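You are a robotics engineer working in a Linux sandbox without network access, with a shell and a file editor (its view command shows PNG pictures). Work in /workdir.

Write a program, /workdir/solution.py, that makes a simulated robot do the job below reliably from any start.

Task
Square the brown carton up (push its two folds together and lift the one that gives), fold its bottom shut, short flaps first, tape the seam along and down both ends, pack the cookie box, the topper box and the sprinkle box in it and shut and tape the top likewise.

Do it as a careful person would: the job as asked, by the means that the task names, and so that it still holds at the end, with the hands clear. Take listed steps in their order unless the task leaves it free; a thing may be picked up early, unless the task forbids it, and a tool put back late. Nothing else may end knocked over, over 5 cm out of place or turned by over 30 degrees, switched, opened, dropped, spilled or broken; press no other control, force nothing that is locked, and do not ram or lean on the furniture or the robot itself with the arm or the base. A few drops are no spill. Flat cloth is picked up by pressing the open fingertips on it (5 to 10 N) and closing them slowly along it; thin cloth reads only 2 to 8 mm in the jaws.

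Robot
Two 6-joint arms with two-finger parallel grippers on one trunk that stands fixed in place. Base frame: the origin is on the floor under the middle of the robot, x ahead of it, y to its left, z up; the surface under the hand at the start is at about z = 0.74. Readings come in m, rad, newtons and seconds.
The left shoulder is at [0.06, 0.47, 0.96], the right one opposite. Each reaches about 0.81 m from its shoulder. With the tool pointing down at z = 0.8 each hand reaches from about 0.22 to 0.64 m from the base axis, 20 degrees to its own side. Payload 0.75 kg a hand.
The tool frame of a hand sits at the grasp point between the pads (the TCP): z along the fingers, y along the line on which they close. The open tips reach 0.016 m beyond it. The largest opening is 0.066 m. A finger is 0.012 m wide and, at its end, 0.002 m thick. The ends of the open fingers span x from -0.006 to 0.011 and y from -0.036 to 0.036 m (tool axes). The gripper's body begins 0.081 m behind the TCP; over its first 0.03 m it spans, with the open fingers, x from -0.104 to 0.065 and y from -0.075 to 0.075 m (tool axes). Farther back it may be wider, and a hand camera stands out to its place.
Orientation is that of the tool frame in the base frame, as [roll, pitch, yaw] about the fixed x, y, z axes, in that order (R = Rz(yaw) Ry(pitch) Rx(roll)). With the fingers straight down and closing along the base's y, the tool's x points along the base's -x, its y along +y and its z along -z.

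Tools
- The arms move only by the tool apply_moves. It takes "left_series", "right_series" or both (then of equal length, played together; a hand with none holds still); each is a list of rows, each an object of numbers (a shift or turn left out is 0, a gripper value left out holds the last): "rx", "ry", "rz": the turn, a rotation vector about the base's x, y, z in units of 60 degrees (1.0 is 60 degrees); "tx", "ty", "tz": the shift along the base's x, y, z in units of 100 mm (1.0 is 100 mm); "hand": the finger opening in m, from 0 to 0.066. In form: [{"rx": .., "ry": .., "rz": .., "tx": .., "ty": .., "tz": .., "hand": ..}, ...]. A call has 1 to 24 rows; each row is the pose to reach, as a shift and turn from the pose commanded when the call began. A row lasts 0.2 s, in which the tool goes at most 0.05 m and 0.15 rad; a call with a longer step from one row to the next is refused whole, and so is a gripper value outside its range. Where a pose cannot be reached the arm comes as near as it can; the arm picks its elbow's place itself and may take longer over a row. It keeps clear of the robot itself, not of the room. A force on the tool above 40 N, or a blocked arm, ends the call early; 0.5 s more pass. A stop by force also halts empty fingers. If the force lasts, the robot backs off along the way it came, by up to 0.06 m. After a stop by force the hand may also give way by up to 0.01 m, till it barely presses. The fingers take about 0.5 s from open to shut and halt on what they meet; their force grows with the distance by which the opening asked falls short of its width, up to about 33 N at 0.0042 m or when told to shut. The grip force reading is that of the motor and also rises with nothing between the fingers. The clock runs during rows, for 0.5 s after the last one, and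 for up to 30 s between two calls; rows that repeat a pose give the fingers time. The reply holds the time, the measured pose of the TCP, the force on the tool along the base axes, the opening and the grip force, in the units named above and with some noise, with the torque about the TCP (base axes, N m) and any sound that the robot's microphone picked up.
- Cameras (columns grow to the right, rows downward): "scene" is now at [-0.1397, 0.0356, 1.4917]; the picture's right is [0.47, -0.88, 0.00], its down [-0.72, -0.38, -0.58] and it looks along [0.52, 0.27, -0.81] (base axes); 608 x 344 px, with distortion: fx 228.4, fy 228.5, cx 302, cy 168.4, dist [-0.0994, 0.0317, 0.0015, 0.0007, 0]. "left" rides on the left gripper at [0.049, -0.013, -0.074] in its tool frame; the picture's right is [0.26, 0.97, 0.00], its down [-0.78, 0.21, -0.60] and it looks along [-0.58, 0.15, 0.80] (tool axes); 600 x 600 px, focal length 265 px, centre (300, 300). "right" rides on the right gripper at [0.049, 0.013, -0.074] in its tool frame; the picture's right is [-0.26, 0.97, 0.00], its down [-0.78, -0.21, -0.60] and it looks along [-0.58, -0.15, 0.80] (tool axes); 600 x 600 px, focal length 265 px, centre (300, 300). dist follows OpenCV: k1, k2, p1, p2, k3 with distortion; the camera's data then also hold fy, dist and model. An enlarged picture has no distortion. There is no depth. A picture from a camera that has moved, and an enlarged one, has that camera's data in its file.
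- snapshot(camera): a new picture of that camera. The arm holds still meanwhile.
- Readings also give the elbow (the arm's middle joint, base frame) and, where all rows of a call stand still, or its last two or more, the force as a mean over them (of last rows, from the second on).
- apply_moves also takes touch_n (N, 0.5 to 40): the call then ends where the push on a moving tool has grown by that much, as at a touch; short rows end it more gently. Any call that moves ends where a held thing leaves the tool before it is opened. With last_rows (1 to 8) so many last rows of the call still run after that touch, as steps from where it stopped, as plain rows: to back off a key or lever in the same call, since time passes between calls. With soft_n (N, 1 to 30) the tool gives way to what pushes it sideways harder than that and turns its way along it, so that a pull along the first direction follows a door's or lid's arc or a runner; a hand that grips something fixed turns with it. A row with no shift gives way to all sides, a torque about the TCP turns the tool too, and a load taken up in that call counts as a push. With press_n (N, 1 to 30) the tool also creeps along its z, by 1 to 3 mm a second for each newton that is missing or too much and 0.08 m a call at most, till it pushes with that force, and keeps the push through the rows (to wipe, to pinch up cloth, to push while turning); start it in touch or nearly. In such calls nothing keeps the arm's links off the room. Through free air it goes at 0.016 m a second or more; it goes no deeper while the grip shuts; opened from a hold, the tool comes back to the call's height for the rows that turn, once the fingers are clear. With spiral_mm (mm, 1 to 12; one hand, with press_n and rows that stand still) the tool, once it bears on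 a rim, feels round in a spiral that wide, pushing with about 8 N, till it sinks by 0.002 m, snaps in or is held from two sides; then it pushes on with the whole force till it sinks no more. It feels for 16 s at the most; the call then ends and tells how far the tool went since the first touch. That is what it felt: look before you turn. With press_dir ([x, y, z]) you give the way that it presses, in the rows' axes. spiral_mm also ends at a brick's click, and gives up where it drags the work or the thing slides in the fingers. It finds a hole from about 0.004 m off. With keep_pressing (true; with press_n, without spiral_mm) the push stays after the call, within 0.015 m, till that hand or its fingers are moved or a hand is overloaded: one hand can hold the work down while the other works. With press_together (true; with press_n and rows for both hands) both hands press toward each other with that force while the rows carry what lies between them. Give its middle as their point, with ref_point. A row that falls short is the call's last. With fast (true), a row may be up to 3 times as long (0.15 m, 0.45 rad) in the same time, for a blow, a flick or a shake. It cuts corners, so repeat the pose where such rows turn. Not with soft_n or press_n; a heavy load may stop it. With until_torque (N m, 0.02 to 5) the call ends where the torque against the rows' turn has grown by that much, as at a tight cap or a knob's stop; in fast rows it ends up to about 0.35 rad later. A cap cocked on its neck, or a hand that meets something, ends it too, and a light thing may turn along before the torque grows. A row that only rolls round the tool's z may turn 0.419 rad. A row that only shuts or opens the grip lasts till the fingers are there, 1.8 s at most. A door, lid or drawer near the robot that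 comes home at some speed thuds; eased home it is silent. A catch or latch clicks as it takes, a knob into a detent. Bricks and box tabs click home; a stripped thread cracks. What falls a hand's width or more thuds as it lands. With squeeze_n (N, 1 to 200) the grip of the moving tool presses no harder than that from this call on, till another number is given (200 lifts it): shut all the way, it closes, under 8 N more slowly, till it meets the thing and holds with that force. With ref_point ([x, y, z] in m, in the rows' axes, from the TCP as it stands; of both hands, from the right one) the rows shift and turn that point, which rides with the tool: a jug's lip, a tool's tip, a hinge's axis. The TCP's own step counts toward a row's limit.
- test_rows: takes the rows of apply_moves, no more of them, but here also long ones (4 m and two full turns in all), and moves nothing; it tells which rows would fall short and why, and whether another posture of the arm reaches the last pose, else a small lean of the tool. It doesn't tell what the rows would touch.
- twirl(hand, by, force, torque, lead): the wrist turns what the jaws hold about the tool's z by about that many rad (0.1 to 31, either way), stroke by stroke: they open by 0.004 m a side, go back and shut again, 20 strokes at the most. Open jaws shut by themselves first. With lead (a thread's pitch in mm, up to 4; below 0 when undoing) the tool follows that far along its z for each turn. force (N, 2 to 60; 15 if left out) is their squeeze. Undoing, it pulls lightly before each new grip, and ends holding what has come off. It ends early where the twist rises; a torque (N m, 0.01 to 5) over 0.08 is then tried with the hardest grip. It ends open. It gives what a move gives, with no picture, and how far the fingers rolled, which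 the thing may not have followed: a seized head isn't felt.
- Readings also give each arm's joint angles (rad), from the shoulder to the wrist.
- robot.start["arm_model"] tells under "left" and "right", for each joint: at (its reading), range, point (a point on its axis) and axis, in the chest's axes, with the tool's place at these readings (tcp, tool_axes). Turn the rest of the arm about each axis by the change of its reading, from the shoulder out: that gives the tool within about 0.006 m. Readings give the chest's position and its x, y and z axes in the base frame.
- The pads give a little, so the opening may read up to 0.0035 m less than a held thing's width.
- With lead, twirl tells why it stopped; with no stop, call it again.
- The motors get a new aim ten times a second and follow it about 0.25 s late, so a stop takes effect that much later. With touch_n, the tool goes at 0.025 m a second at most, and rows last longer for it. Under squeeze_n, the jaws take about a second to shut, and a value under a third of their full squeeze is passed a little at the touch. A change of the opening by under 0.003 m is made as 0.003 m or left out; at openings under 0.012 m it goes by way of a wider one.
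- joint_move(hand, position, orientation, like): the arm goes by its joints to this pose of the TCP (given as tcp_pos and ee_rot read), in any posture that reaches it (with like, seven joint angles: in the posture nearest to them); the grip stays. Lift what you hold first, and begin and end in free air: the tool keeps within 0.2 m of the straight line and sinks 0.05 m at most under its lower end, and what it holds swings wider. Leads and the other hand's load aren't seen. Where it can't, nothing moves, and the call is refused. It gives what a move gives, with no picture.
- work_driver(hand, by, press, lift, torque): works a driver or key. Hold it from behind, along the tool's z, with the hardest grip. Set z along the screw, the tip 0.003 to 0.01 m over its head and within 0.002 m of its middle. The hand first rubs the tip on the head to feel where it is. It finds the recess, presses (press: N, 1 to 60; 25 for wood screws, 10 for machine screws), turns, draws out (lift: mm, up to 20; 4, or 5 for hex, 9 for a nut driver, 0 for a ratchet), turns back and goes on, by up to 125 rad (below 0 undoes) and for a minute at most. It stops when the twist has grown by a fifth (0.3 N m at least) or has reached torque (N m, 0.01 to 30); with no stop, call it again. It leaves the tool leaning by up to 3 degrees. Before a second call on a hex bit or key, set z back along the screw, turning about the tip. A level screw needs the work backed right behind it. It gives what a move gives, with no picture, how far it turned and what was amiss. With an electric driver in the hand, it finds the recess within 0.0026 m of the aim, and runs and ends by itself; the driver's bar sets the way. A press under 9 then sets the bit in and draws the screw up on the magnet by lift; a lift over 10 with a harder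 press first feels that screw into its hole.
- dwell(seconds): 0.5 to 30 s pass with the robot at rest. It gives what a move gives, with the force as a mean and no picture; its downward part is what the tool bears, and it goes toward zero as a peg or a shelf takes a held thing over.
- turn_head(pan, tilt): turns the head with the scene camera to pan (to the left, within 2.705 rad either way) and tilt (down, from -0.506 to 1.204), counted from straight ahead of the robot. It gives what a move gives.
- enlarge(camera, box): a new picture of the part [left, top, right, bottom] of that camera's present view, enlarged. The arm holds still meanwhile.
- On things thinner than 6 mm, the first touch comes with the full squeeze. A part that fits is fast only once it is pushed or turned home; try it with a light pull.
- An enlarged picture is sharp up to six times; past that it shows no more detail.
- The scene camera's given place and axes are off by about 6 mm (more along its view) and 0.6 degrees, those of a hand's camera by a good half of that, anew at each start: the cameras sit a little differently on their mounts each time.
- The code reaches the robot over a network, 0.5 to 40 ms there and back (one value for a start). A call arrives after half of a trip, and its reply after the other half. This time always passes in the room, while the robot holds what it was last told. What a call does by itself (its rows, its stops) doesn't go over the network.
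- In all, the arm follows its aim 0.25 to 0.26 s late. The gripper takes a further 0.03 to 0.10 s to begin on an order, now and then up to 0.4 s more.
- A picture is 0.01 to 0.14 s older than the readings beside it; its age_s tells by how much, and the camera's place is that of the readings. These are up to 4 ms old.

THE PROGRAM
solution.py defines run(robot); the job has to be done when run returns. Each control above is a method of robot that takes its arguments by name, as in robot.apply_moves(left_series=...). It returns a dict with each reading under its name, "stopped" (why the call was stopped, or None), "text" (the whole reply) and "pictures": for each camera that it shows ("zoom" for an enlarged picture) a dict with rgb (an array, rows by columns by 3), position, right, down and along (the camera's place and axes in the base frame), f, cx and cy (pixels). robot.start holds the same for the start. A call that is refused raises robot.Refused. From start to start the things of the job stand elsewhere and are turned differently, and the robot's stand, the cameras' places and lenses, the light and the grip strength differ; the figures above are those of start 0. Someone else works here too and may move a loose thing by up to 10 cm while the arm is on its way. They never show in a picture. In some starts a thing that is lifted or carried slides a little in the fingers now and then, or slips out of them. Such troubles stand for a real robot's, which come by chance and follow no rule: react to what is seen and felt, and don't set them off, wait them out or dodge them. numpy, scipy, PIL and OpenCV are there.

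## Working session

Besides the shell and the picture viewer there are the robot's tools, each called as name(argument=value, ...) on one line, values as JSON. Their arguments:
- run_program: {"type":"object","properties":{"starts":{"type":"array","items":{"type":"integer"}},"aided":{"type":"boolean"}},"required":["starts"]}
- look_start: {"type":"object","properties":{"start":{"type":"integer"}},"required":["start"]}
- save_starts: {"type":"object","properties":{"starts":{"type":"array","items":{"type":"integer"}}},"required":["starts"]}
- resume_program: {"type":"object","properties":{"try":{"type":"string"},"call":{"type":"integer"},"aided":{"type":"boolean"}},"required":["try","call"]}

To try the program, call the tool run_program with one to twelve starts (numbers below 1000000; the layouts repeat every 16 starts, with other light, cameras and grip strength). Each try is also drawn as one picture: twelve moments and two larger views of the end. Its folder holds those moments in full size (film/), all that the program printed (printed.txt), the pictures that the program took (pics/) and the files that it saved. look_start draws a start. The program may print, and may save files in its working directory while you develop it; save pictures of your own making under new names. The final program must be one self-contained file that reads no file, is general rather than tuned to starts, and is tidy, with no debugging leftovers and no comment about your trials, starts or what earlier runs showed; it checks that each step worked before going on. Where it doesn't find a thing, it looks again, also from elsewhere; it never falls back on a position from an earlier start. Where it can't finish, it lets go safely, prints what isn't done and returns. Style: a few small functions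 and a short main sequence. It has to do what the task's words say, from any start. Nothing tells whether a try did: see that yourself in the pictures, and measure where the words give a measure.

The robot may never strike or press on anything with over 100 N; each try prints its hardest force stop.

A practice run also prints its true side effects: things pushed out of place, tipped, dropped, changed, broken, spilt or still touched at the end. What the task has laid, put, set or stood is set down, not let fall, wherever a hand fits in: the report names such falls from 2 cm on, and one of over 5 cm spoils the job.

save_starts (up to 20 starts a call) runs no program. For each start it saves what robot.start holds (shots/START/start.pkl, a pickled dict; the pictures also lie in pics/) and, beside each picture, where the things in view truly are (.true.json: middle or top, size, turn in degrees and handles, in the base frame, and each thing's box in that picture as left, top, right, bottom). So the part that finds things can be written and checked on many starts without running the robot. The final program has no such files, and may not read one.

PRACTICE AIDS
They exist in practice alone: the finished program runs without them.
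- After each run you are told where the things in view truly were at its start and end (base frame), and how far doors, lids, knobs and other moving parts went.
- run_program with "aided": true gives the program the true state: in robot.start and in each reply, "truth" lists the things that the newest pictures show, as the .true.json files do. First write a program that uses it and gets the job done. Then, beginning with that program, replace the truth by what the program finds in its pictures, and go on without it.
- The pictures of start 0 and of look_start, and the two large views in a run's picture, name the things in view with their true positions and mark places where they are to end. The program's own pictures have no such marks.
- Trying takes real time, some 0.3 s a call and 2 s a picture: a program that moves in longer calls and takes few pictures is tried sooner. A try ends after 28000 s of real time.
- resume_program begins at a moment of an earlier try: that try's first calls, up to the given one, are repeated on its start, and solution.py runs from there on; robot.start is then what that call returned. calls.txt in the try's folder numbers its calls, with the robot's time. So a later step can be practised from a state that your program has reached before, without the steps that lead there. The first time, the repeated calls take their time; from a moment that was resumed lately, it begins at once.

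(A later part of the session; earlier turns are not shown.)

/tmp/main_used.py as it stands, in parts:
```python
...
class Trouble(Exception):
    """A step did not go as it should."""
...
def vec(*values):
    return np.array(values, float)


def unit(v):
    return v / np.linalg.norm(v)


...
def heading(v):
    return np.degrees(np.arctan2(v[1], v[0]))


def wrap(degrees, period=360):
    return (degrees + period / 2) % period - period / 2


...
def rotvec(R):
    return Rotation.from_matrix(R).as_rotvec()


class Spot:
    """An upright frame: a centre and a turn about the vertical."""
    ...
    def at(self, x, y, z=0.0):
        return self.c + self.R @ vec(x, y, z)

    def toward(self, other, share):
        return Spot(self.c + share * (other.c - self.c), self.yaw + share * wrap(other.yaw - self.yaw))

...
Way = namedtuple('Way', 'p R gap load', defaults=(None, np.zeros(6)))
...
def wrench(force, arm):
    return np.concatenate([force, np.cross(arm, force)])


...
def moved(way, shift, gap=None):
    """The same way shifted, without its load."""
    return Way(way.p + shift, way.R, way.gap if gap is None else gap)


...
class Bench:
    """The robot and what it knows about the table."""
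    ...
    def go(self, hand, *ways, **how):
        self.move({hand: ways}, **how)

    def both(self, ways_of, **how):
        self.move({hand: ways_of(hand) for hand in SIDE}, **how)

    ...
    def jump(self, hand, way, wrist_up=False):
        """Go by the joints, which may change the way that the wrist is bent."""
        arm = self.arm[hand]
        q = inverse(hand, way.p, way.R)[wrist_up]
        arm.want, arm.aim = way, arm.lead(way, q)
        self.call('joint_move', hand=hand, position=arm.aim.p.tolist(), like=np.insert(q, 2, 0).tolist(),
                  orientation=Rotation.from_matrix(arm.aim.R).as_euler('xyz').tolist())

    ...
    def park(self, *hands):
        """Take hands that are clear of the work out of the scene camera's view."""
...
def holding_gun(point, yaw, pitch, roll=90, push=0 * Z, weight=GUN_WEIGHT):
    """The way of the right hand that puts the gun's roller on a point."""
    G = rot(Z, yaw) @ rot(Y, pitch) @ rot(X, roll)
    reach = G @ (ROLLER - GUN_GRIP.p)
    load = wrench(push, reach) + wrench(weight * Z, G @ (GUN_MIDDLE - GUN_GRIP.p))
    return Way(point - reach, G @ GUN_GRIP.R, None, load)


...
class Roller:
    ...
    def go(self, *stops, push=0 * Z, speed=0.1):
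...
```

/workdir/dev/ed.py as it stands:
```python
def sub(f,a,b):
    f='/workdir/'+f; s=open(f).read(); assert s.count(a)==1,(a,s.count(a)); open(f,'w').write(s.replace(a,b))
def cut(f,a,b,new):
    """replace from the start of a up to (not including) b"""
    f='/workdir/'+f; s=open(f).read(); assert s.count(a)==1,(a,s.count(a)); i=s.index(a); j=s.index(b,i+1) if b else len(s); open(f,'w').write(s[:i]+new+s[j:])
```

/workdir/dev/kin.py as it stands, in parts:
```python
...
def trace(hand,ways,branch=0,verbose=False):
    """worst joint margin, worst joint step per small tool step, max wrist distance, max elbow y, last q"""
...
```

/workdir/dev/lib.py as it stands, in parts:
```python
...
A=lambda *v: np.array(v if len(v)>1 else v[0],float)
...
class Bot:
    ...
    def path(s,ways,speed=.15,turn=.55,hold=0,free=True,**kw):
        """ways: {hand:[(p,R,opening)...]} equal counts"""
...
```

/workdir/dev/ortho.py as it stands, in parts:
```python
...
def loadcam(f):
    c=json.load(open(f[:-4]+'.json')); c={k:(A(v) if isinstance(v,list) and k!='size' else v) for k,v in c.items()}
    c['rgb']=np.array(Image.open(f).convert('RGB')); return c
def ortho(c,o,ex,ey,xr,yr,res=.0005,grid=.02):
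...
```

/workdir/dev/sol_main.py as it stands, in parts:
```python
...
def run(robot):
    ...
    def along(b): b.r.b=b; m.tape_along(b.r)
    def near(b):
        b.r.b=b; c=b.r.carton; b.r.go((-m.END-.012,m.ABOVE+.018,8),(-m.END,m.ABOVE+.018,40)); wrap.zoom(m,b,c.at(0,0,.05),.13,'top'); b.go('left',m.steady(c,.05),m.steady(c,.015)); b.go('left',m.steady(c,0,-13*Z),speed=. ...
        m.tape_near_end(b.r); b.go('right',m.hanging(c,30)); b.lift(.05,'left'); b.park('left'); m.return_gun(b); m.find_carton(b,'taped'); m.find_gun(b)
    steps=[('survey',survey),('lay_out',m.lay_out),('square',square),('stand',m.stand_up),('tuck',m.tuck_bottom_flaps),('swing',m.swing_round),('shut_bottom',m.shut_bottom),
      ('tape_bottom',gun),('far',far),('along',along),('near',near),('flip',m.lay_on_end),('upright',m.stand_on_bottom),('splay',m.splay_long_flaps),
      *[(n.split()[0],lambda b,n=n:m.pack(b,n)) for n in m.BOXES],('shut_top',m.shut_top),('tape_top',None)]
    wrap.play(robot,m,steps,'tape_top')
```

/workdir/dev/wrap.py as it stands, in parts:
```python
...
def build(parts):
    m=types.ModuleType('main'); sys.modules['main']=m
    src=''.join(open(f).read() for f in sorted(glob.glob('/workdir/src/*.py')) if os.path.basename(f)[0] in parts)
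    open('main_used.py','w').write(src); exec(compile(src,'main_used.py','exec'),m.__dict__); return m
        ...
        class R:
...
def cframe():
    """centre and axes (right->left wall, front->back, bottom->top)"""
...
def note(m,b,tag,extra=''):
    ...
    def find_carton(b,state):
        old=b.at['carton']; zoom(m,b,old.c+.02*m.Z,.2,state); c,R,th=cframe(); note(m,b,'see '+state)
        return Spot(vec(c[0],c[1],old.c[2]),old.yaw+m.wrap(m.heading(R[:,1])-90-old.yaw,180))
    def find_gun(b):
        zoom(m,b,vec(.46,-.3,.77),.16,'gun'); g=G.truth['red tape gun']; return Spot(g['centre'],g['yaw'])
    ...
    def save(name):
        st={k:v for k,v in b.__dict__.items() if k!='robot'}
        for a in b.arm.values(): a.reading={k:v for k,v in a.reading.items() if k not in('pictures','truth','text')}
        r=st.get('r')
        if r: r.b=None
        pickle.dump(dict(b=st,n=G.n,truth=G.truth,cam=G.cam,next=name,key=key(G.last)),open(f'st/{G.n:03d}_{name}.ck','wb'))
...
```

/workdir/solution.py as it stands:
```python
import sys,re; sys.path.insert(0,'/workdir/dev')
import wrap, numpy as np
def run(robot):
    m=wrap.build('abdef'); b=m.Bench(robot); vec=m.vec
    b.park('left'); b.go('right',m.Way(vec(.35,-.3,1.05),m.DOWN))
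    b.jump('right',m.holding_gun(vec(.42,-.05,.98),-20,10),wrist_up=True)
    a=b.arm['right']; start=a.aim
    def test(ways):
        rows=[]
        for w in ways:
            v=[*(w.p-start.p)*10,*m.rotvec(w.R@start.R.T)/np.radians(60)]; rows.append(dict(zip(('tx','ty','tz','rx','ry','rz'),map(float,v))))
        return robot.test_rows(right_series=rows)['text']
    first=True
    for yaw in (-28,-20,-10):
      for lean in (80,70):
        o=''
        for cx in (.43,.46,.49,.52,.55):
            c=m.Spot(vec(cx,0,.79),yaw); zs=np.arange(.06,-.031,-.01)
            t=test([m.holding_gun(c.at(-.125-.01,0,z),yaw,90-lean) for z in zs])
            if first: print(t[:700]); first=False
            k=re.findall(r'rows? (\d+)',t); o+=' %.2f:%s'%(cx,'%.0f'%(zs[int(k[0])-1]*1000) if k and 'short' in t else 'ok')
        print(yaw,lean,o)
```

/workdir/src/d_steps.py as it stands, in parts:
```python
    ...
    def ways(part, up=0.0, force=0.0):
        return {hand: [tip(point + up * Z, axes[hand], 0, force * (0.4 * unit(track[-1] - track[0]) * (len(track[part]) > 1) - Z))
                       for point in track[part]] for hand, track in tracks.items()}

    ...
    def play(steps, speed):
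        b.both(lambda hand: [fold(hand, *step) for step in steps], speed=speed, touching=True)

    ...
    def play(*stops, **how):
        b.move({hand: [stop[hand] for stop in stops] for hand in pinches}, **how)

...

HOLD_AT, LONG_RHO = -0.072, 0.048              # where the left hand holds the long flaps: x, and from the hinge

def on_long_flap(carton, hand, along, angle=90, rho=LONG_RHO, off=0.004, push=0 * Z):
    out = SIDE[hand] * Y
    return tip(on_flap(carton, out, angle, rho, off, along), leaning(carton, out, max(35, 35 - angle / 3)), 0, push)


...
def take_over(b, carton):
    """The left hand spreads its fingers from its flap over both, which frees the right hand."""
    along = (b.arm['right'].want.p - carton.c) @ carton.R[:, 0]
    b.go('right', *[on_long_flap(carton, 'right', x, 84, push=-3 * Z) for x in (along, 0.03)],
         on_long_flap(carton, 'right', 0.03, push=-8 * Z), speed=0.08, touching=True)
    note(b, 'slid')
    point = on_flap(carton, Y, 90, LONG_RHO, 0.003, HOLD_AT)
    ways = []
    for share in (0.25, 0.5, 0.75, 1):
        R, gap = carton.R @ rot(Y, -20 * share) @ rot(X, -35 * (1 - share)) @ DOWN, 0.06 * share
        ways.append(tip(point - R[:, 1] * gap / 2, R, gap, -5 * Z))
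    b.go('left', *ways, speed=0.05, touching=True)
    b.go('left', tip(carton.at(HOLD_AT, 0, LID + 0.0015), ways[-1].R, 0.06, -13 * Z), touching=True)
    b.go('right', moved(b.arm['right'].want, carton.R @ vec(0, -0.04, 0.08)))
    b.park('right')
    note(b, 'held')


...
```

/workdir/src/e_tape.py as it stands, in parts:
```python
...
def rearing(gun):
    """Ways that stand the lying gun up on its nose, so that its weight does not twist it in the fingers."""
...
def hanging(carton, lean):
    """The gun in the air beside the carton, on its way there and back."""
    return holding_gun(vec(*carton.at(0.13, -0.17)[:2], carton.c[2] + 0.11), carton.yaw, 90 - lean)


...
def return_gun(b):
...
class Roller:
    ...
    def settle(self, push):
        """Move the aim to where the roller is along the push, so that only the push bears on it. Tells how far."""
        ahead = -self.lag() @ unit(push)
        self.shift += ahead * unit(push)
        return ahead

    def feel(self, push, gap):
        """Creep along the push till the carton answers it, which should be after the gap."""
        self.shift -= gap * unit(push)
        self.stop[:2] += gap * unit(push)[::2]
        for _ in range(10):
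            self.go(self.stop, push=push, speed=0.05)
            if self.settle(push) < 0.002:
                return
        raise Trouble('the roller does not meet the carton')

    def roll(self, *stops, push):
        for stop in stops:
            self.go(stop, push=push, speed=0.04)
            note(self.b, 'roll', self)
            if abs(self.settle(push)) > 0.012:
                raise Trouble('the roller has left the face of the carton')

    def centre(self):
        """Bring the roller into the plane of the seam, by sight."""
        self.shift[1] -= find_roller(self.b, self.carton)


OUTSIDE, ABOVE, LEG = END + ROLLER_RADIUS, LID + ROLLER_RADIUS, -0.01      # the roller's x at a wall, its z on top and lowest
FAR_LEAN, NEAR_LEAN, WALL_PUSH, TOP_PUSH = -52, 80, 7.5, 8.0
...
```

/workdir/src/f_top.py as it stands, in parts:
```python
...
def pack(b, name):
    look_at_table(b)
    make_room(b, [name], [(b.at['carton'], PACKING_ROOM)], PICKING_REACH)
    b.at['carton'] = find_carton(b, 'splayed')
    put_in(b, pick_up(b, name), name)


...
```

```bash
cd /workdir; cp dev/sol_main.py solution.py; cat dev/ortho.py; ls -d runs/039* runs/038*; grep -n -i -E "cant|gam|roll" runs/039*/solution.py | head -12 | cut -c1-260; cat runs/039*/printed.txt | cut -c1-170 | tail -22; tail -32 runs/038_start24/printed.txt 2>/dev/null | cut -c1-150 | head -16
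```

```text
import sys,json; sys.path.insert(0,'/workdir/dev')
from lib import *
from PIL import Image
def loadcam(f):
    c=json.load(open(f[:-4]+'.json')); c={k:(A(v) if isinstance(v,list) and k!='size' else v) for k,v in c.items()}
    c['rgb']=np.array(Image.open(f).convert('RGB')); return c
def ortho(c,o,ex,ey,xr,yr,res=.0005,grid=.02):
    xs=np.arange(*xr,res); ys=np.arange(yr[1],yr[0],-res); XX,YY=np.meshgrid(xs,ys)
    P=o+XX[...,None]*ex+YY[...,None]*ey; uv=proj(c,P).astype(np.float32)
    im=cv2.remap(c['rgb'],uv[...,0]-.5,uv[...,1]-.5,cv2.INTER_LINEAR).copy()
    if grid:
        for x in np.arange(np.ceil(xr[0]/grid)*grid,xr[1],grid):
            i=int((x-xr[0])/res); im[::4,min(i,im.shape[1]-1)]=(0,255,255); cv2.putText(im,'%d'%round(x*1000),(i,12),0,.35,(0,0,255))
        for y in np.arange(np.ceil(yr[0]/grid)*grid,yr[1],grid):
            i=int((yr[1]-y)/res); im[min(i,im.shape[0]-1),::4]=(0,255,255); cv2.putText(im,'%d'%round(y*1000),(0,i),0,.35,(0,0,255))
    return im
runs/038_start24
runs/038_start40
runs/038_start56
runs/038_start8
runs/039_start11
7:    def P(s,z,psi,F=0,cant=0):
8:        return holding(g,c+d*s+Z*z,rot(d,cant)@gunpose(d,psi))+(None,-d*F+2.5*Z)
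11:        cg,G=true_gun(b); r=cg+G@ROLLER-standing(b)[0]; R=b.pose(h)[1]
[ 0.26    0.8623 -0.4345]
free [147.  14.  47.] Tq 0.28 None [ 0. -2.  0.]
0.04 [124.   0.  40.] Tq 0.66 None [ 0. -1.  0.]
0.032 [124.  -3.  32.] Tq 0.69 None [-0.  0.  0.]
0.024 [124.  -3.  24.] Tq 0.66 None [ 0. -0.  0.]
0.016 [124.  -3.  15.] Tq 0.75 None [ 0. -0.  0.]
0.008 [124.  -4.   7.] Tq 0.72 None [ 0. -0.  0.]
0 [125.  -4.  -1.] Tq 0.74 None [ 0. -0.  0.]
-0.008 [123.  -5. -10.] Tq 0.75 None [ 0. -0.  0.]
empty 16.6
held [-0. -0. -1.] Tq -0.20 0.0228 21.5
reared [ 0.  1. -1.] Tq -0.07 0.0219 21.1
hang [ 0. 27. -1.] Tq -0.02 0.0219 21.2
0 [ 0. 27. -1.] Tq 0.02 0.0219 21.1
3 [ 0. 27. -1.] Tq 0.22 0.0219 21.0
5 [ 0. 28. -1.] Tq 0.28 0.0219 21.2
7 [ 0. 28. -1.] Tq 0.40 0.0219 21.0
9 [ 0. 29. -1.] Tq 0.49 0.0221 20.9
11 [ 0. 30. -0.] Tq 0.47 0.0223 21.1
13 [-0. 31.  0.] Tq 0.50 0.0224 20.4
15 [-0. 32.  1.] Tq 0.40 0.0228 21.1
hang [ 0. 23. -1.] Tq -0.15 0.0219 20.7
```

```bash
cd /workdir; grep -n "cant" runs/039*/solution.py | tail -3 | cut -c1-200; sed -n 12,24p runs/039*/solution.py | cut -c1-200; ls shots/1 shots/1/pics; cat > dev/t9.py <<'E'
from ortho import *
ims=[]
for k in range(16):
    c=loadcam(f'/workdir/shots/{k}/pics/000_scene.png')
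    im=ortho(c,A([0,0,.74]),A([0,-1.,0]),A([1.,0,0]),(-.55,.45),(.15,.85),res=.003,grid=0)
    for x in (.6,.7): im[int((.85-x)/.003),::3]=(0,255,255)
    for y in (0,-.1,-.2): im[::3,int((.55-y)/.003)]=(0,255,255)
    cv2.putText(im,str(k),(2,14),0,.5,(255,0,0)); ims.append(im)
Image.fromarray(np.vstack([np.hstack(ims[i:i+4]) for i in range(0,16,4)])).save('/workdir/v/a.png')
E
cd dev; python t9.py
```

```text
7:    def P(s,z,psi,F=0,cant=0):
8:        return holding(g,c+d*s+Z*z,rot(d,cant)@gunpose(d,psi))+(None,-d*F+2.5*Z)
        print(tag,np.round(A(r@d,r@l,r[2])*1000),'Tq %.2f'%(A(b.r['right_wrist_torque'])@R[:,2]),b.r.get('heard'),np.round(deg(rv(true_grip(b)[1]@g[1].T))))
    b.path({h:[P(.14,.04,62),P(.14,.04,72,0,25)]},speed=.05,free=False,hold=2); look('free'); g=true_grip(b)
    for z in(.04,.032,.024,.016,.008,0,-.008):
        b.path({h:[P(.1253,z,72,7,25)]},speed=.03,free=False,hold=2); look(z)
        if z in(.032,.016,.008,-.008): b.zoom(c+d*.113+.02*Z,.06)
shots/1:
pics
start.pkl

shots/1/pics:
000_left.json
000_left.png
000_left.true.json
000_right.json
000_right.png
000_right.true.json
000_scene.json
000_scene.png
000_scene.true.json
```

View /workdir/v/a.png

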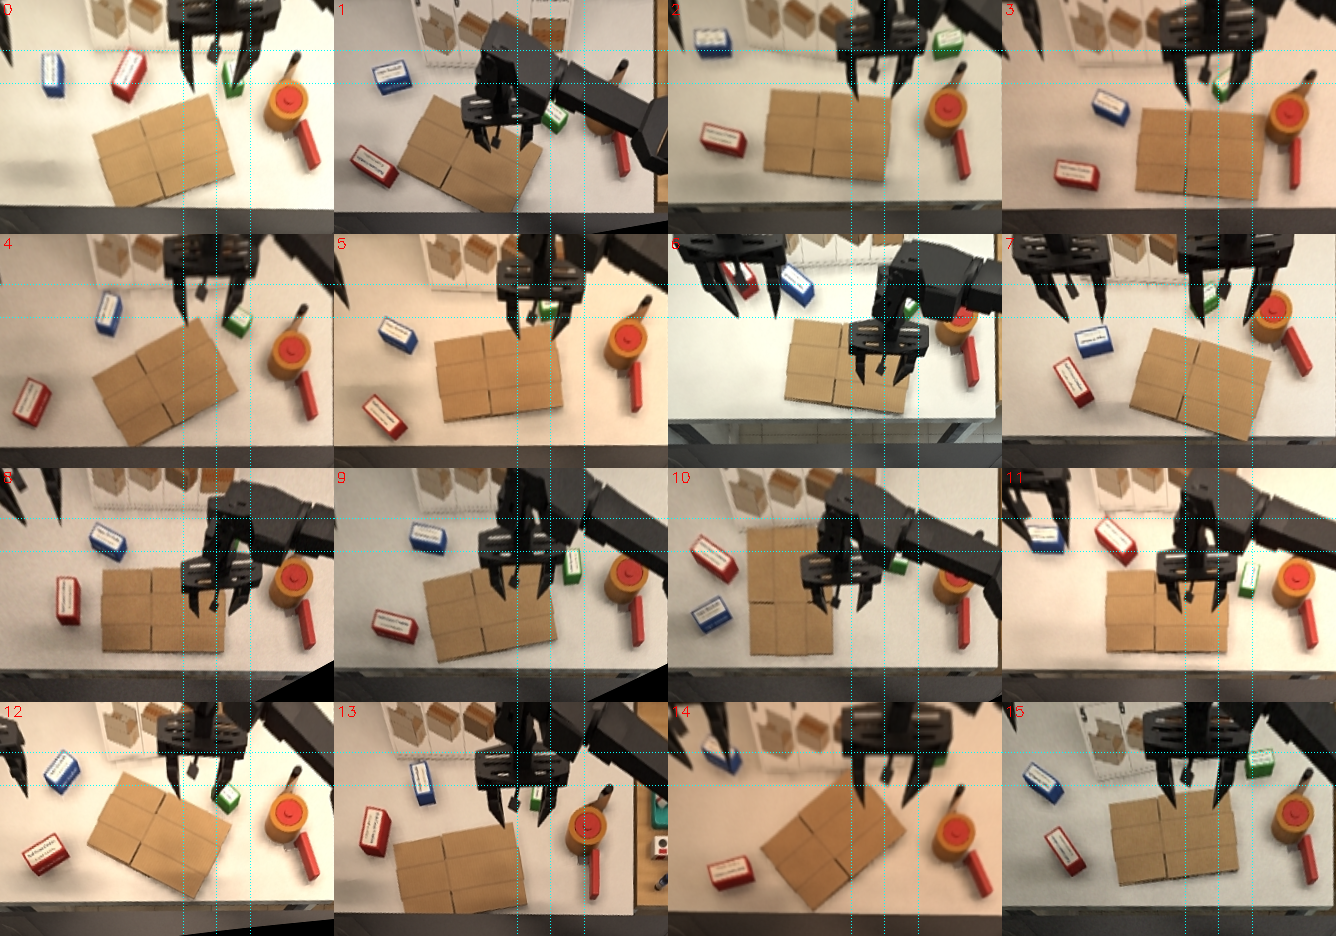

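```bash
cd /workdir; cat > solution.py <<'E'
import sys,re; sys.path.insert(0,'/workdir/dev')
import wrap, numpy as np
def run(robot):
    m=wrap.build('abdef'); b=m.Bench(robot); vec=m.vec
    b.park('left'); b.go('right',m.Way(vec(.35,-.3,1.05),m.DOWN))
    b.jump('right',m.holding_gun(vec(.42,-.05,.98),-40,40),wrist_up=True)
    a=b.arm['right']; start=a.aim
    def test(ways):
        rows=[]
        for w in ways:
            v=[*(w.p-start.p)*10,*m.rotvec(w.R@start.R.T)/np.radians(60)]; rows.append(dict(zip(('tx','ty','tz','rx','ry','rz'),map(float,v))))
        return robot.test_rows(right_series=rows)['text']
    for yaw in (0,-40,-45,-50,-55,-60):
      for cy in (-.05,.0):
        o=''
        for cx in (.46,.48,.50,.52,.54):
            c=m.Spot(vec(cx,cy,.79),yaw); zs=np.arange(.06,-.031,-.01)
            t=test([m.holding_gun(c.at(-.125-.01,0,z),yaw,10) for z in zs])
            k=re.findall(r'rows? (\d+)',t); o+=' %.2f:%s%s'%(cx,'%.0f'%(zs[int(k[0])-1]*1000) if k and 'short' in t else 'ok','' if 'body' in t or 'short' not in t else '*')
        print(yaw,cy,o)
E
```

```text
(no output)
```

run_program(starts=[11])

```text
start 11: the program ran to its end; ended at 7 s after 63 calls; force stops 0; side effects: none; picture: runs/053_start11/film.png
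truly, at the start (base frame, m): cookie box middle [0.619, 0.215, 0.759], turned -132.0 degrees; brown carton inside top [0.381, 0.14, 0.818], turned -90.0 degrees; topper box middle [0.625, 0.426, 0.757], turned 88.0 degrees; sprinkle box middle [0.505, -0.179, 0.758], turned 169.0 degrees; brown carton back bottom flap middle [0.337, -0.01, 0.751], turned to 0.0 degrees (shut 90.0, open 0.0); brown carton back wall middle [0.423, -0.01, 0.751], turned to 178.0 degrees (shut 90.0, open 0.0); brown carton front bottom flap middle [0.337, 0.14, 0.742], turned to 0.0 degrees (shut 90.0, open 0.0); brown carton left bottom flap middle [0.341, 0.175, 0.748], turned to 0.0 degrees (shut 90.0, open 0.0); brown carton back top flap middle [0.509, -0.01, 0.751], turned to 0.0 degrees (shut 90.0, open 0.0); brown carton left wall middle [0.423, 0.175, 0.748], turned to 2.0 degrees (shut 90.0, open 0.0); brown carton front top flap middle [0.509, 0.14, 0.742], turned to 0.0 degrees (shut 90.0, open 0.0); brown carton left top flap middle [0.505, 0.175, 0.748], turned to 0.0 degrees (shut 90.0, open 0.0); red tape gun middle [0.452, -0.321, 0.769], turned 10.0 degrees
truly, at the end (base frame, m): cookie box middle [0.619, 0.215, 0.759], turned -132.0 degrees; brown carton inside top [0.381, 0.14, 0.818], turned -90.0 degrees; topper box middle [0.625, 0.426, 0.757], turned 88.0 degrees; sprinkle box middle [0.505, -0.179, 0.758], turned 169.0 degrees; brown carton back bottom flap middle [0.337, -0.01, 0.751], turned to 0.0 degrees (shut 90.0, open 0.0); brown carton left bottom flap middle [0.341, 0.175, 0.748], turned to 0.0 degrees (shut 90.0, open 0.0); brown carton back wall middle [0.423, -0.01, 0.751], turned to 178.0 degrees (shut 90.0, open 0.0); brown carton left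 wall middle [0.423, 0.175, 0.748], turned to 2.0 degrees (shut 90.0, open 0.0); brown carton front bottom flap middle [0.337, 0.14, 0.742], turned to 0.0 degrees (shut 90.0, open 0.0); brown carton back top flap middle [0.509, -0.01, 0.751], turned to 0.0 degrees (shut 90.0, open 0.0); brown carton left top flap middle [0.505, 0.175, 0.748], turned to 0.0 degrees (shut 90.0, open 0.0); brown carton front top flap middle [0.509, 0.14, 0.742], turned to 0.0 degrees (shut 90.0, open 0.0)
truly, parts that move: brown carton back bottom flap turns from 90 (shut) to 0 (open) degrees: 0 at the start, 0 to 0 on the way, 0 at the end; brown carton back wall turns from 90 (shut) to 0 (open) degrees: 178 at the start, 178 to 178 on the way, 178 at the end; brown carton front bottom flap turns from 90 (shut) to 0 (open) degrees: 0 at the start, 0 to 0 on the way, 0 at the end; brown carton left bottom flap turns from 90 (shut) to 0 (open) degrees: 0 at the start, 0 to 0 on the way, 0 at the end; brown carton back top flap turns from 90 (shut) to 0 (open) degrees: 0 at the start, 0 to 0 on the way, 0 at the end; brown carton left wall turns from 90 (shut) to 0 (open) degrees: 2 at the start, 2 to 2 on the way, 2 at the end; brown carton front top flap turns from 90 (shut) to 0 (open) degrees: 0 at the start, 0 to 0 on the way, 0 at the end; brown carton left top flap turns from 90 (shut) to 0 (open) degrees: 0 at the start, 0 to 0 on the way, 0 at the end
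0 -0.05  0.46:50 0.48:50 0.50:50 0.52:40 0.54:-10
0 0.0  0.46:50 0.48:50 0.50:50 0.52:40 0.54:-10
-40 -0.05  0.46:50 0.48:50 0.50:-0 0.52:-0 0.54:-10
-40 0.0  0.46:50 0.48:50 0.50:-0 0.52:-0 0.54:-10
-45 -0.05  0.46:50 0.48:40 0.50:-0 0.52:-0 0.54:-10
-45 0.0  0.46:50 0.48:40 0.50:-0 0.52:-0 0.54:-0*
-50 -0.05  0.46:50 0.48:-0 0.50:-0 0.52:-0 0.54:-20
-50 0.0  0.46:50 0.48:50* 0.50:50* 0.52:60* 0.54:60*
-55 -0.05  0.46:10 0.48:10* 0.50:10* 0.52:20* 0.54:30*
-55 0.0  0.46:60* 0.48:60* 0.50:60* 0.52:60* 0.54:60*
-60 -0.05  0.46:60* 0.48:60* 0.50:60* 0.52:60* 0.54:60*
-60 0.0  0.46:60* 0.48:60* 0.50:60* 0.52:60* 0.54:60*
```

```bash
cd /workdir; cp dev/sol_main.py solution.py; cat > dev/t9.py <<'E'
from ortho import *
import glob,pickle
ims=[]
for k in (1,6,8,10,11,13,14):
    f=sorted(glob.glob(f'/workdir/runs/*_start{k}/see/*table.pkl'))
    if not f: continue
    c=pickle.load(open(f[0],'rb'))['pic']; c={k_:(A(v) if isinstance(v,list) else v) for k_,v in c.items()}
    im=ortho(c,A([0,0,.74]),A([0,-1.,0]),A([1.,0,0]),(-.45,.45),(.45,.85),res=.002,grid=0)
    for x in (.6,.7): im[int((.85-x)/.002),::3]=(0,255,255)
    for y in (.3,0,-.1,-.2): im[::3,int((.45-y)/.002)]=(0,255,255)
    cv2.putText(im,str(k),(2,14),0,.5,(255,0,0)); ims.append(im)
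while len(ims)%3: ims.append(ims[0]*0)
Image.fromarray(np.vstack([np.hstack(ims[i:i+3]) for i in range(0,len(ims),3)])).save('/workdir/v/a.png')
E
cd dev; python t9.py
```

```text
(no output)
```

View /workdir/v/a.png

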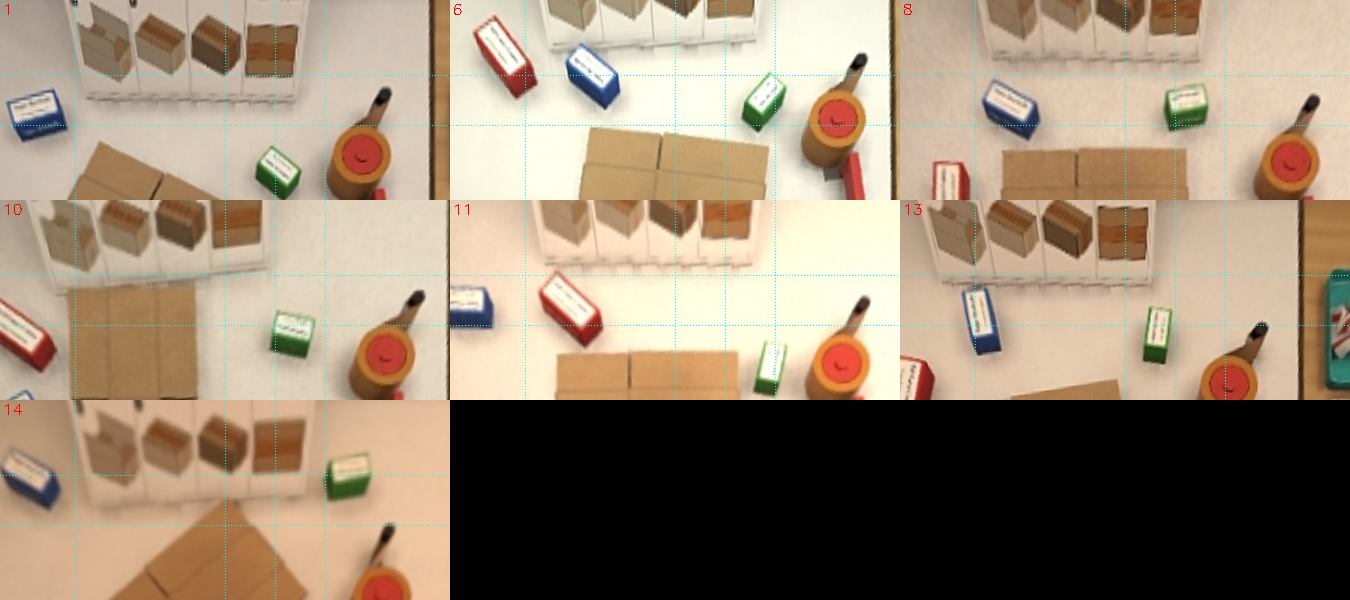

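```bash
cd /workdir; ls runs/051_start11/see; cat > dev/t9.py <<'E'
from ortho import *
import glob,pickle,wrap
def load(p):
    d=pickle.load(open(glob.glob('/workdir/runs/051_start11/see/'+p)[0],'rb')); wrap.G.now=d['truth']
    return {k_:(A(v) if isinstance(v,list) else v) for k_,v in d['pic'].items()},wrap.cframe()
ims=[]
for p in ('122*','133*','142*'):
    c,(o,R,th)=load(p)
    s=np.sign((c['position']-o)@R[:,0])
    ims.append(ortho(c,o+s*.1133*R[:,0],R[:,1],R[:,2],(-.09,.09),(-.07,.06),res=.0005,grid=.02))
Image.fromarray(np.hstack(ims)).save('/workdir/v/a.png')
E
cd dev; python t9.py
```

```text
122_taped.pkl
133_on end.pkl
142_upright.pkl
148_table.pkl
154_table.pkl
155_splayed.pkl
157_box.pkl
162_held.pkl
168_table.pkl
169_splayed.pkl
171_box.pkl
176_held.pkl
182_table.pkl
188_table.pkl
189_splayed.pkl
191_box.pkl
196_held.pkl
202_splayed.pkl
```

View /workdir/v/a.png

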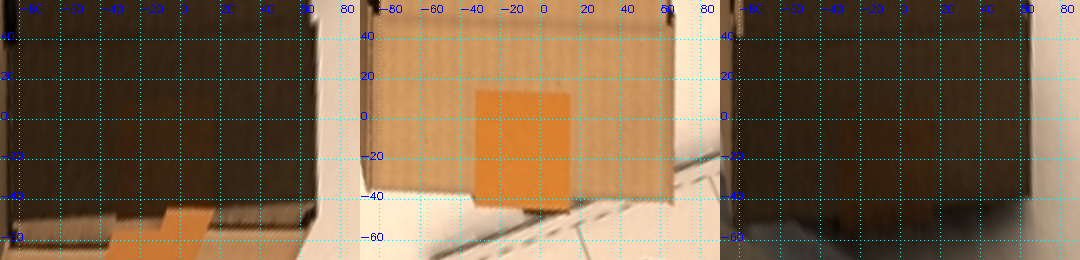

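```bash
cd /workdir/dev; python - <<'E'
from ed import *
cut('src/e_tape.py',"OUTSIDE, ABOVE, LEG =",None,'''OUTSIDE, ABOVE, LEG = END + ROLLER_RADIUS, LID + ROLLER_RADIUS, -0.007     # the roller's x at a wall, its z on top and lowest
FAR_LEAN, NEAR_LEAN, WALL_PUSH, TOP_PUSH = -52, 80, 7.5, 8.0


def tape_far_end(roller):
    roller.go((OUTSIDE + 0.035, ABOVE + 0.04, 0), (OUTSIDE + 0.025, ABOVE, FAR_LEAN), speed=0.15)
    roller.centre()
    roller.go((OUTSIDE + 0.025, LEG + 0.004, FAR_LEAN))
    roller.feel(-3 * X, 0.025)
    roller.roll(*[(OUTSIDE, z, FAR_LEAN) for z in (LEG + 0.004, 0.012, 0.03)], push=-WALL_PUSH * X)
    roller.go((OUTSIDE, ABOVE, FAR_LEAN), push=-WALL_PUSH * X, speed=0.025)
    note(roller.b, 'far top', roller)


def tape_along(roller):
    b, carton = roller.b, roller.carton
    roller.go((END - 0.008, ABOVE + 0.016, FAR_LEAN), (END - 0.012, ABOVE + 0.016, 0))
    roller.feel(-TOP_PUSH * Z, 0.016)
    roller.roll(*[(x, ABOVE, 0) for x in (0.08, 0.04, 0.005)], push=-TOP_PUSH * Z)
    b.go('left', moved(b.arm['left'].want, 0.02 * Z), moved(b.arm['left'].want, carton.R @ vec(-0.05, 0.17, 0.07), 0.04))
    roller.roll(*[(x, ABOVE, 8) for x in (-0.04, -0.085)], push=-TOP_PUSH * Z)
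    roller.go((-END - 0.012, ABOVE, 8), push=-TOP_PUSH * Z, speed=0.03)
    note(b, 'near top', roller)


def steady(carton, up=0.0, push=0 * Z):
    """The left fingertips on the far half of the taped flaps, clear of the gun at the near wall."""
    point = carton.at(0.04, 0.04, LID + up)
    return tip(point, rot(Z, heading(point - SHOULDER['left']) - 25) @ rot(Y, -55) @ DOWN, 0, push)


def tape_near_end(roller):
    b, carton = roller.b, roller.carton
    low_lean = np.interp(carton.c[2], (ON_BOTTOM, ON_FLAPS), (73, NEAR_LEAN))     # keeps the wrist off the robot's base
    roller.go((-END - 0.012, ABOVE + 0.018, 8), (-END, ABOVE + 0.018, 40), (-END + 0.03, ABOVE + 0.018, NEAR_LEAN))
    roller.feel(-3 * Z, 0.018)
    note(b, 'felt top', roller)
    roller.go((-END, ABOVE + 0.01, NEAR_LEAN), (-OUTSIDE - 0.02, ABOVE + 0.005, NEAR_LEAN), (-OUTSIDE - 0.02, LID - 0.006, NEAR_LEAN))
    roller.centre()
    b.go('left', steady(carton, 0.06), steady(carton, 0.015))
    b.go('left', steady(carton, 0, -13 * Z), speed=0.06, touching=True)
    note(b, 'steady')
    roller.feel(3 * X, 0.02)
    roller.roll(*[(-OUTSIDE, z, NEAR_LEAN) for z in (LID - 0.006, 0.03, 0.015)], (-OUTSIDE, LEG, low_lean), push=WALL_PUSH * X)
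    roller.go((-OUTSIDE - 0.012, LEG, low_lean - 5), (-OUTSIDE - 0.025, LEG, 30))
    roller.feel(4 * X, 0.02)
    note(b, 'cut', roller)
    roller.go((-OUTSIDE - 0.04, LEG, 30), (-OUTSIDE - 0.04, ABOVE + 0.05, 30))
    b.go('left', steady(carton, 0.08))
    b.park('left')
''')
sub('src/d_steps.py','''    b.go('left', tip(carton.at(HOLD_AT, 0, LID + 0.0015), ways[-1].R, 0.06, -13 * Z), touching=True)''','''    b.go('left', tip(carton.at(HOLD_AT, 0, LID + 0.0015), ways[-1].R, 0.06, -HOLD_PUSH * Z), touching=True)''')
sub('src/d_steps.py',"HOLD_AT, LONG_RHO = -0.072, 0.048              # where the left hand holds the long flaps: x, and from the hinge","HOLD_AT, LONG_RHO, HOLD_PUSH = -0.072, 0.048, 13      # the left hand on the long flaps: x, from the hinge, force")
open('/workdir/src/f_top.py','a').write('''

def slide_shut(b):
    """Slide the carton, its flaps held shut, to where the gun gets down both ends although it stands low."""
    goal = Spot(vec(0.503, max(-0.065, b.gun_home.c[1] + 0.21), ON_BOTTOM), -42)
    for _ in range(4):
        carton = b.at['carton'] = find_carton(b, 'held')
        if carton.near(goal, 0.009, 3):
            return
        held = {'left': b.arm['left'].want, 'right': on_long_flap(carton, 'right', 0.07, push=-8 * Z)}

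        def sliding(hand, share, effort=0.45):
            way, spot = held[hand], carton.toward(goal, share)
            local = (way.p - carton.c) @ carton.R
            pull = effort * (2 - way.load[2]) * unit(goal.at(*local) - way.p)
            return Way(spot.at(*local), spot.R @ carton.R.T @ way.R, way.gap, way.load + wrench(pull, 0 * Z))

        b.go('right', moved(held['right'], carton.R @ vec(0, -0.04, 0.08)), moved(held['right'], 0.015 * Z))
        b.go('right', held['right'], speed=0.06, touching=True)
        b.both(lambda hand: [sliding(hand, share) for share in (0, 0.25, 0.5, 0.75, 1)] + [sliding(hand, 1, 0)],
               speed=0.06, touching=True)
        note(b, 'slid')
        b.go('right', moved(b.arm['right'].want, 0.015 * Z), moved(b.arm['right'].want, goal.R @ vec(0, -0.04, 0.08)))
        b.park('right')
    raise Trouble('the carton does not slide to where it is taped')
''')
cut('dev/sol_main.py',"    def near(b):",None,'''    def near(b):
        b.r.b=b; c=b.r.carton; m.tape_near_end(b.r); b.go('right',m.hanging(c,30)); m.return_gun(b); m.find_carton(b,'taped'); m.find_gun(b)
    steps=[('survey',survey),('lay_out',m.lay_out),('square',square),('stand',m.stand_up),('tuck',m.tuck_bottom_flaps),('swing',m.swing_round),('shut_bottom',m.shut_bottom),
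      ('tape_bottom',gun),('far',far),('along',along),('near',near),('flip',m.lay_on_end),('upright',m.stand_on_bottom),('splay',m.splay_long_flaps),
      *[(n.split()[0],lambda b,n=n:m.pack(b,n)) for n in m.BOXES],('shut_top',m.shut_top),('tape_top',m.slide_shut),('gun2',gun),('far2',far),('along2',along),('near2',near),('end',None)]
    wrap.play(robot,m,steps,'end')
''')
E
cat > t8.py <<'E'
from kin import *
for c in (Spot(vec(.37,.01,ON_FLAPS),-20),Spot(vec(.37,0,ON_FLAPS),-28),Spot(vec(.503,-.065,ON_BOTTOM),-42),Spot(vec(.503,0,ON_BOTTOM),-44)):
    h=tip(c.at(HOLD_AT,0,LID),c.R@rot(Y,-20)@DOWN); a=moved(h,c.R@vec(-.05,.17,.07))
    print('left',*trace('left',[h,a,steady(c,.06),steady(c),steady(c,.08),Way(vec(.3,.4,1.04),DOWN)]), (steady(c).R[:,2]@c.R).round(2))
    G=lambda x,z,l: holding_gun(c.at(x,0,z),c.yaw,90-l); O=OUTSIDE
    ws=[rearing(Spot(vec(.45,-.32,.769),10))[-1],hanging(c,10),G(O+.035,ABOVE+.04,0),G(O+.025,ABOVE,-52),G(O+.025,LEG,-52),G(O,ABOVE,-52),G(END,ABOVE,0),G(-END,ABOVE,8),G(-END,ABOVE,40),G(-END+.03,ABOVE,80),G(-O-.02,LID,80),G(-O,LEG,73),G(-O-.04,LEG,30),G(-O-.04,ABOVE+.05,30),hanging(c,30)]
    print('right',*trace('right',ws,1))
E
python t8.py; cp sol_main.py ../solution.py
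```

```text
left margin 0.70 rate 0.08 wrist 0.472 elbow 0.487 [ 1.2  0.4  1.6 -0.3  1.   1. ] [ 0.3 -0.4  2.  -0.   1.5  0.3] [ 0.47 -0.67 -0.57]
right margin 0.14 rate 0.08 wrist 0.576 elbow 0.000 [-0.1  0.6  1.9 -1.9 -1.3 -0.2] [ 0.4 -0.2  2.2 -1.2 -0.9  0.5]
left margin 0.70 rate 0.07 wrist 0.468 elbow 0.486 [ 1.1  0.4  1.6 -0.3  1.   0.8] [ 0.3 -0.4  2.  -0.   1.5  0.3] [ 0.55 -0.61 -0.57]
right margin 0.34 rate 0.09 wrist 0.524 elbow 0.000 [-0.1  0.6  1.9 -1.9 -1.3 -0.2] [ 0.5 -0.3  2.3 -1.  -0.7  0.4]
left margin 0.17 rate 0.09 wrist 0.581 elbow 0.484 [ 0.9  0.8  1.  -0.1  1.   0.2] [ 0.3 -0.4  2.  -0.   1.5  0.3] [ 0.71 -0.41 -0.57]
right margin 0.08 rate 0.06 wrist 0.559 elbow 0.000 [-0.1  0.6  1.9 -1.9 -1.3 -0.2] [ 0.3 -0.1  2.3 -0.7 -0.8 -0. ]
left margin 0.35 rate 0.05 wrist 0.537 elbow 0.484 [ 0.8  0.6  1.4 -0.   0.8  0.1] [ 0.3 -0.4  2.   0.   1.5  0.3] [ 0.75 -0.34 -0.57]
right margin 0.09 rate 0.08 wrist 0.563 elbow 0.000 [-0.1  0.6  1.9 -1.9 -1.3 -0.2] [ 0.6 -0.   2.3 -0.3 -0.7 -0.3]
```

```bash
cd /workdir/dev; python -c "
from ed import *
sub('src/e_tape.py','carton.at(0.04, 0.04, LID + up)','carton.at(0.03, 0.025, LID + up)')"
```

```text
(no output)
```

resume_program(try="runs/051_start11", call=218, aided=true)

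```text
start 11: the program ran to its end; ended at 460 s after 51 calls; force stops 0; side effects: order carton back top is still touched; tape gun is still touched; picture: runs/054_start11/film.png
truly, at the start (base frame, m): cookie box middle [0.619, 0.215, 0.759], turned -132.0 degrees; brown carton inside top [0.381, 0.14, 0.818], turned -90.0 degrees; topper box middle [0.625, 0.426, 0.757], turned 88.0 degrees; sprinkle box middle [0.505, -0.179, 0.758], turned 169.0 degrees; brown carton back bottom flap middle [0.337, -0.01, 0.751], turned to 0.0 degrees (shut 90.0, open 0.0); brown carton back wall middle [0.423, -0.01, 0.751], turned to 178.0 degrees (shut 90.0, open 0.0); brown carton front bottom flap middle [0.337, 0.14, 0.742], turned to 0.0 degrees (shut 90.0, open 0.0); brown carton left bottom flap middle [0.341, 0.175, 0.748], turned to 0.0 degrees (shut 90.0, open 0.0); brown carton back top flap middle [0.509, -0.01, 0.751], turned to 0.0 degrees (shut 90.0, open 0.0); brown carton left wall middle [0.423, 0.175, 0.748], turned to 2.0 degrees (shut 90.0, open 0.0); brown carton front top flap middle [0.509, 0.14, 0.742], turned to 0.0 degrees (shut 90.0, open 0.0); brown carton left top flap middle [0.505, 0.175, 0.748], turned to 0.0 degrees (shut 90.0, open 0.0); red tape gun middle [0.452, -0.321, 0.769], turned 10.0 degrees
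truly, at the end (base frame, m): brown carton middle [0.455, -0.119, 0.79], turned 141.0 degrees; topper box middle [0.519, -0.073, 0.763], turned 47.0 degrees; brown carton back top flap middle [0.532, -0.032, 0.838], turned to 90.3 degrees (shut 90.0, open 0.0); red tape gun middle [0.338, 0.073, 0.926], turned -41.0 degrees; brown carton left top flap middle [0.564, -0.106, 0.834], turned to 90.0 degrees (shut 90.0, open 0.0); brown carton front top flap middle [0.479, -0.089, 0.838], turned to 89.9 degrees (shut 90.0, open 0.0); brown carton right top flap middle [0.447, -0.016, 0.834], turned to 90.0 degrees (shut 90.0, open 0.0); brown carton left wall middle [0.593, -0.131, 0.79], turned to 92.2 degrees (shut 90.0, open 0.0); brown carton right wall middle [0.418, 0.009, 0.79], turned to 92.2 degrees (shut 90.0, open 0.0); carton leaflet middle [0.827, 0.065, 0.873], turned -90.0 degrees
truly, parts that move: brown carton back bottom flap turns from 90 (shut) to 0 (open) degrees: 0 at the start, 0 to 90.5 on the way, 90 at the end; brown carton back wall turns from 90 (shut) to 0 (open) degrees: 178 at the start, 87.8 to 178 on the way, 87.8 at the end; brown carton front bottom flap turns from 90 (shut) to 0 (open) degrees: 0 at the start, 0 to 90.3 on the way, 90 at the end; brown carton left bottom flap turns from 90 (shut) to 0 (open) degrees: 0 at the start, 0 to 94.7 on the way, 89.7 at the end; brown carton back top flap turns from 90 (shut) to 0 (open) degrees: 0 at the start, -92.1 to 90.3 on the way, 90.3 at the end; brown carton left wall turns from 90 (shut) to 0 (open) degrees: 2 at the start, 2 to 92.3 on the way, 92.2 at the end; brown carton front top flap turns from 90 (shut) to 0 (open) degrees: 0 at the start, -94.6 to 90.3 on the way, 89.9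 at the end; brown carton left top flap turns from 90 (shut) to 0 (open) degrees: 0 at the start, -0.9 to 149 on the way, 90 at the end
17]w60 
[222 395s] slid: Bb90 Bt88 Bw88 fb90 ft90 lb90 lt90 lw92 rt90 rw92 c=[505 -61 790] y-39 t0 l[-3 0 -3]F[-1 1 -14]w60 r[-1 -3 -1]F[-5 -4 -6]w0 
[225 398s] see held: Bb90 Bt88 Bw88 fb90 ft90 lb90 lt90 lw92 rt90 rw92 c=[505 -61 790] y-39 t0 l[-3 0 -3]F[-1 1 -14]w60 
== gun2 call 225 t=398 rt=557
[226 398s] see held: Bb90 Bt88 Bw88 fb90 ft90 lb90 lt90 lw92 rt90 rw92 c=[505 -61 790] y-39 t0 l[-3 0 -3]F[-1 1 -14]w60 
[232 407s] gun gripped: Bb90 Bt88 fb90 ft90 lb90 lt90 lw92 rt90 rw92 c=[505 -61 790] y-39 t0 l[-3 0 -3]F[-1 1 -14]w60 r[1 -1 1]F[0 0 1]w23 
[233 410s] reared: Bb90 Bt88 fb90 ft90 lb90 lt90 lw92 rt90 rw92 c=[505 -61 790] y-39 t0 l[-3 0 -3]F[-1 1 -14]w60 r[0 0 2]F[-1 -1 4]w22 
== far2 call 234 t=414 rt=622
[242] roll [125 -3 -52] true[125 -5 -5] cant[-2 -1] lag[1 1 1] sh[-15 -18 0] Tq-0.83 w21.9 c[0 0 0]0  
  !! 243 None {'heard': 'snap, rip'}
[243] roll [125 12 -52] true[125 -6 4] cant[-2 -1] lag[2 3 3] sh[-16 -18 0] Tq-0.88 w22.3 c[0 0 0]0 snap 
[244] roll [125 30 -52] true[124 -5 21] cant[-3 -1] lag[0 3 4] sh[-18 -18 0] Tq-0.89 w22.3 c[0 0 0]0  
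[245] far top [125 62 -52] true[104 0 65] cant[-1 -1] lag[19 -3 -4] sh[-18 -18 0] Tq-0.03 w22.1 c[1 0 0]0 rip 
== along2 call 245 t=427 rt=688
  !! 246 None {'heard': 'snap'}
[250] roll [80 62 0] true[78 -21 61] cant[-1 2] lag[-9 5 0] sh[-18 -18 -2] Tq0.22 w21.9 c[1 0 0]0  
[251] roll [40 62 0] true[39 -20 61] cant[-1 2] lag[-11 4 -1] sh[-18 -18 -1] Tq0.25 w21.9 c[1 0 0]0  
[252] roll [5 62 0] true[5 -19 61] cant[-1 2] lag[-11 4 -1] sh[-18 -18 -1] Tq0.24 w21.9 c[1 0 0]0  
[254] roll [-40 62 8] true[-45 -17 61] cant[-2 2] lag[-8 4 -1] sh[-18 -18 0] Tq0.15 w21.9 c[1 0 0]0  
[255] roll [-85 62 8] true[-93 -19 61] cant[-1 2] lag[-6 4 0] sh[-18 -18 1] Tq0.13 w21.9 c[1 0 0]0  
[256] near top [-125 62 8] true[-139 -18 50] cant[-1 3] lag[-2 4 11] sh[-18 -18 1] Tq0.14 w21.9 c[1 0 0]0  
== near2 call 256 t=445 rt=746
[258] felt top [-83 62 80] true[-102 1 75] cant[1 -1] lag[0 -4 -1] sh[-18 -18 20] Tq0.19 w21.9 c[1 0 0]0  
[262 455s] steady: Bb90 Bt90 Bw88 fb90 ft90 lb90 lt90 lw92 rt90 rw92 c=[506 -61 790] y-39 t0 l[1 3 -8]F[4 -3 -18]w0 r[2 -4 -8]F[-2 -8 1]w22 
[268] roll [-125 44 80] true[-83 -4 64] cant[-2 -1] lag[-35 1 -6] sh[8 -18 20] Tq-0.04 w21.9 c[0 0 0]0  
FAILED near2 Trouble('the roller has left the face of the carton') ['near:17', 'tape_near_end:776', 'roll:726']
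[268 460s] fail: Bb90 Bt90 Bw88 fb90 ft90 lb90 lt90 lw92 rt90 rw92 c=[506 -61 790] y-39 t0 l[3 4 -8]F[1 -1 -19]w0 r[-32 15 -2]F[3 8 0]w22
```

```bash
cd /workdir; ls runs/054_start11/pics | grep png | tr '\n' ' '; N=4 dev/m 2 0.7 zoom
```

```text
264_zoom.png 271_zoom.png 272_zoom.png 273_zoom.png 283_zoom.png 308_zoom.png 317_zoom.png 
```

View /workdir/v/a.png

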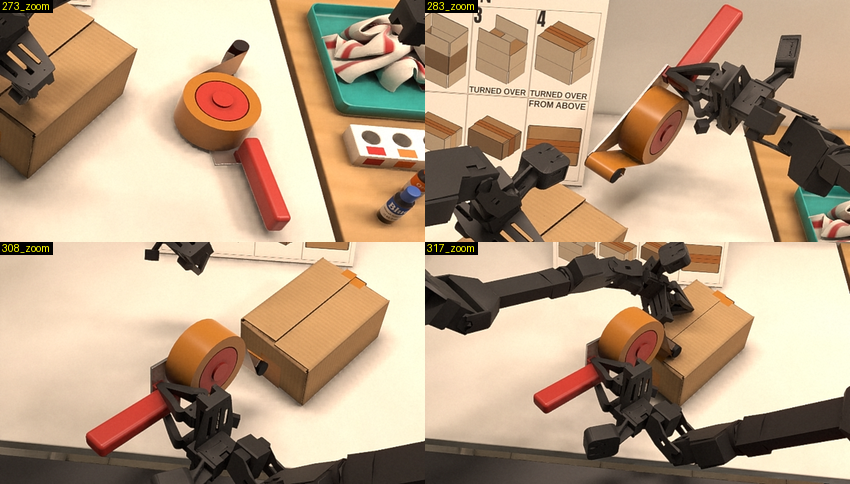

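```bash
cd /workdir/dev; python - <<'E'
from ed import *
sub('src/e_tape.py','''        for _ in range(10):
            self.go(self.stop, push=push, speed=0.05)
            if self.settle(push) < 0.002:
                return''','''        for _ in range(10):
            self.shift += 0.003 * unit(push)
            self.go(self.stop, push=push, speed=0.05)
            if self.settle(push) < -0.0005:
                return''')
sub('src/e_tape.py','''    roller.go((END - 0.008, ABOVE + 0.016, FAR_LEAN), (END - 0.012, ABOVE + 0.016, 0))
''','''    roller.go((END - 0.008, ABOVE + 0.016, FAR_LEAN)); note(b, 'lifted', roller)
    roller.go((END - 0.008, ABOVE + 0.016, -30)); note(b, 'lifted', roller)
    roller.go((END - 0.012, ABOVE + 0.016, 0)); note(b, 'lifted', roller)
    roller.centre()
''')
sub('src/e_tape.py',"for z in (LEG + 0.004, 0.012, 0.03)]","for z in (LEG + 0.004, 0.005, 0.012, 0.02, 0.03)]")
E
```

```text
(no output)
```

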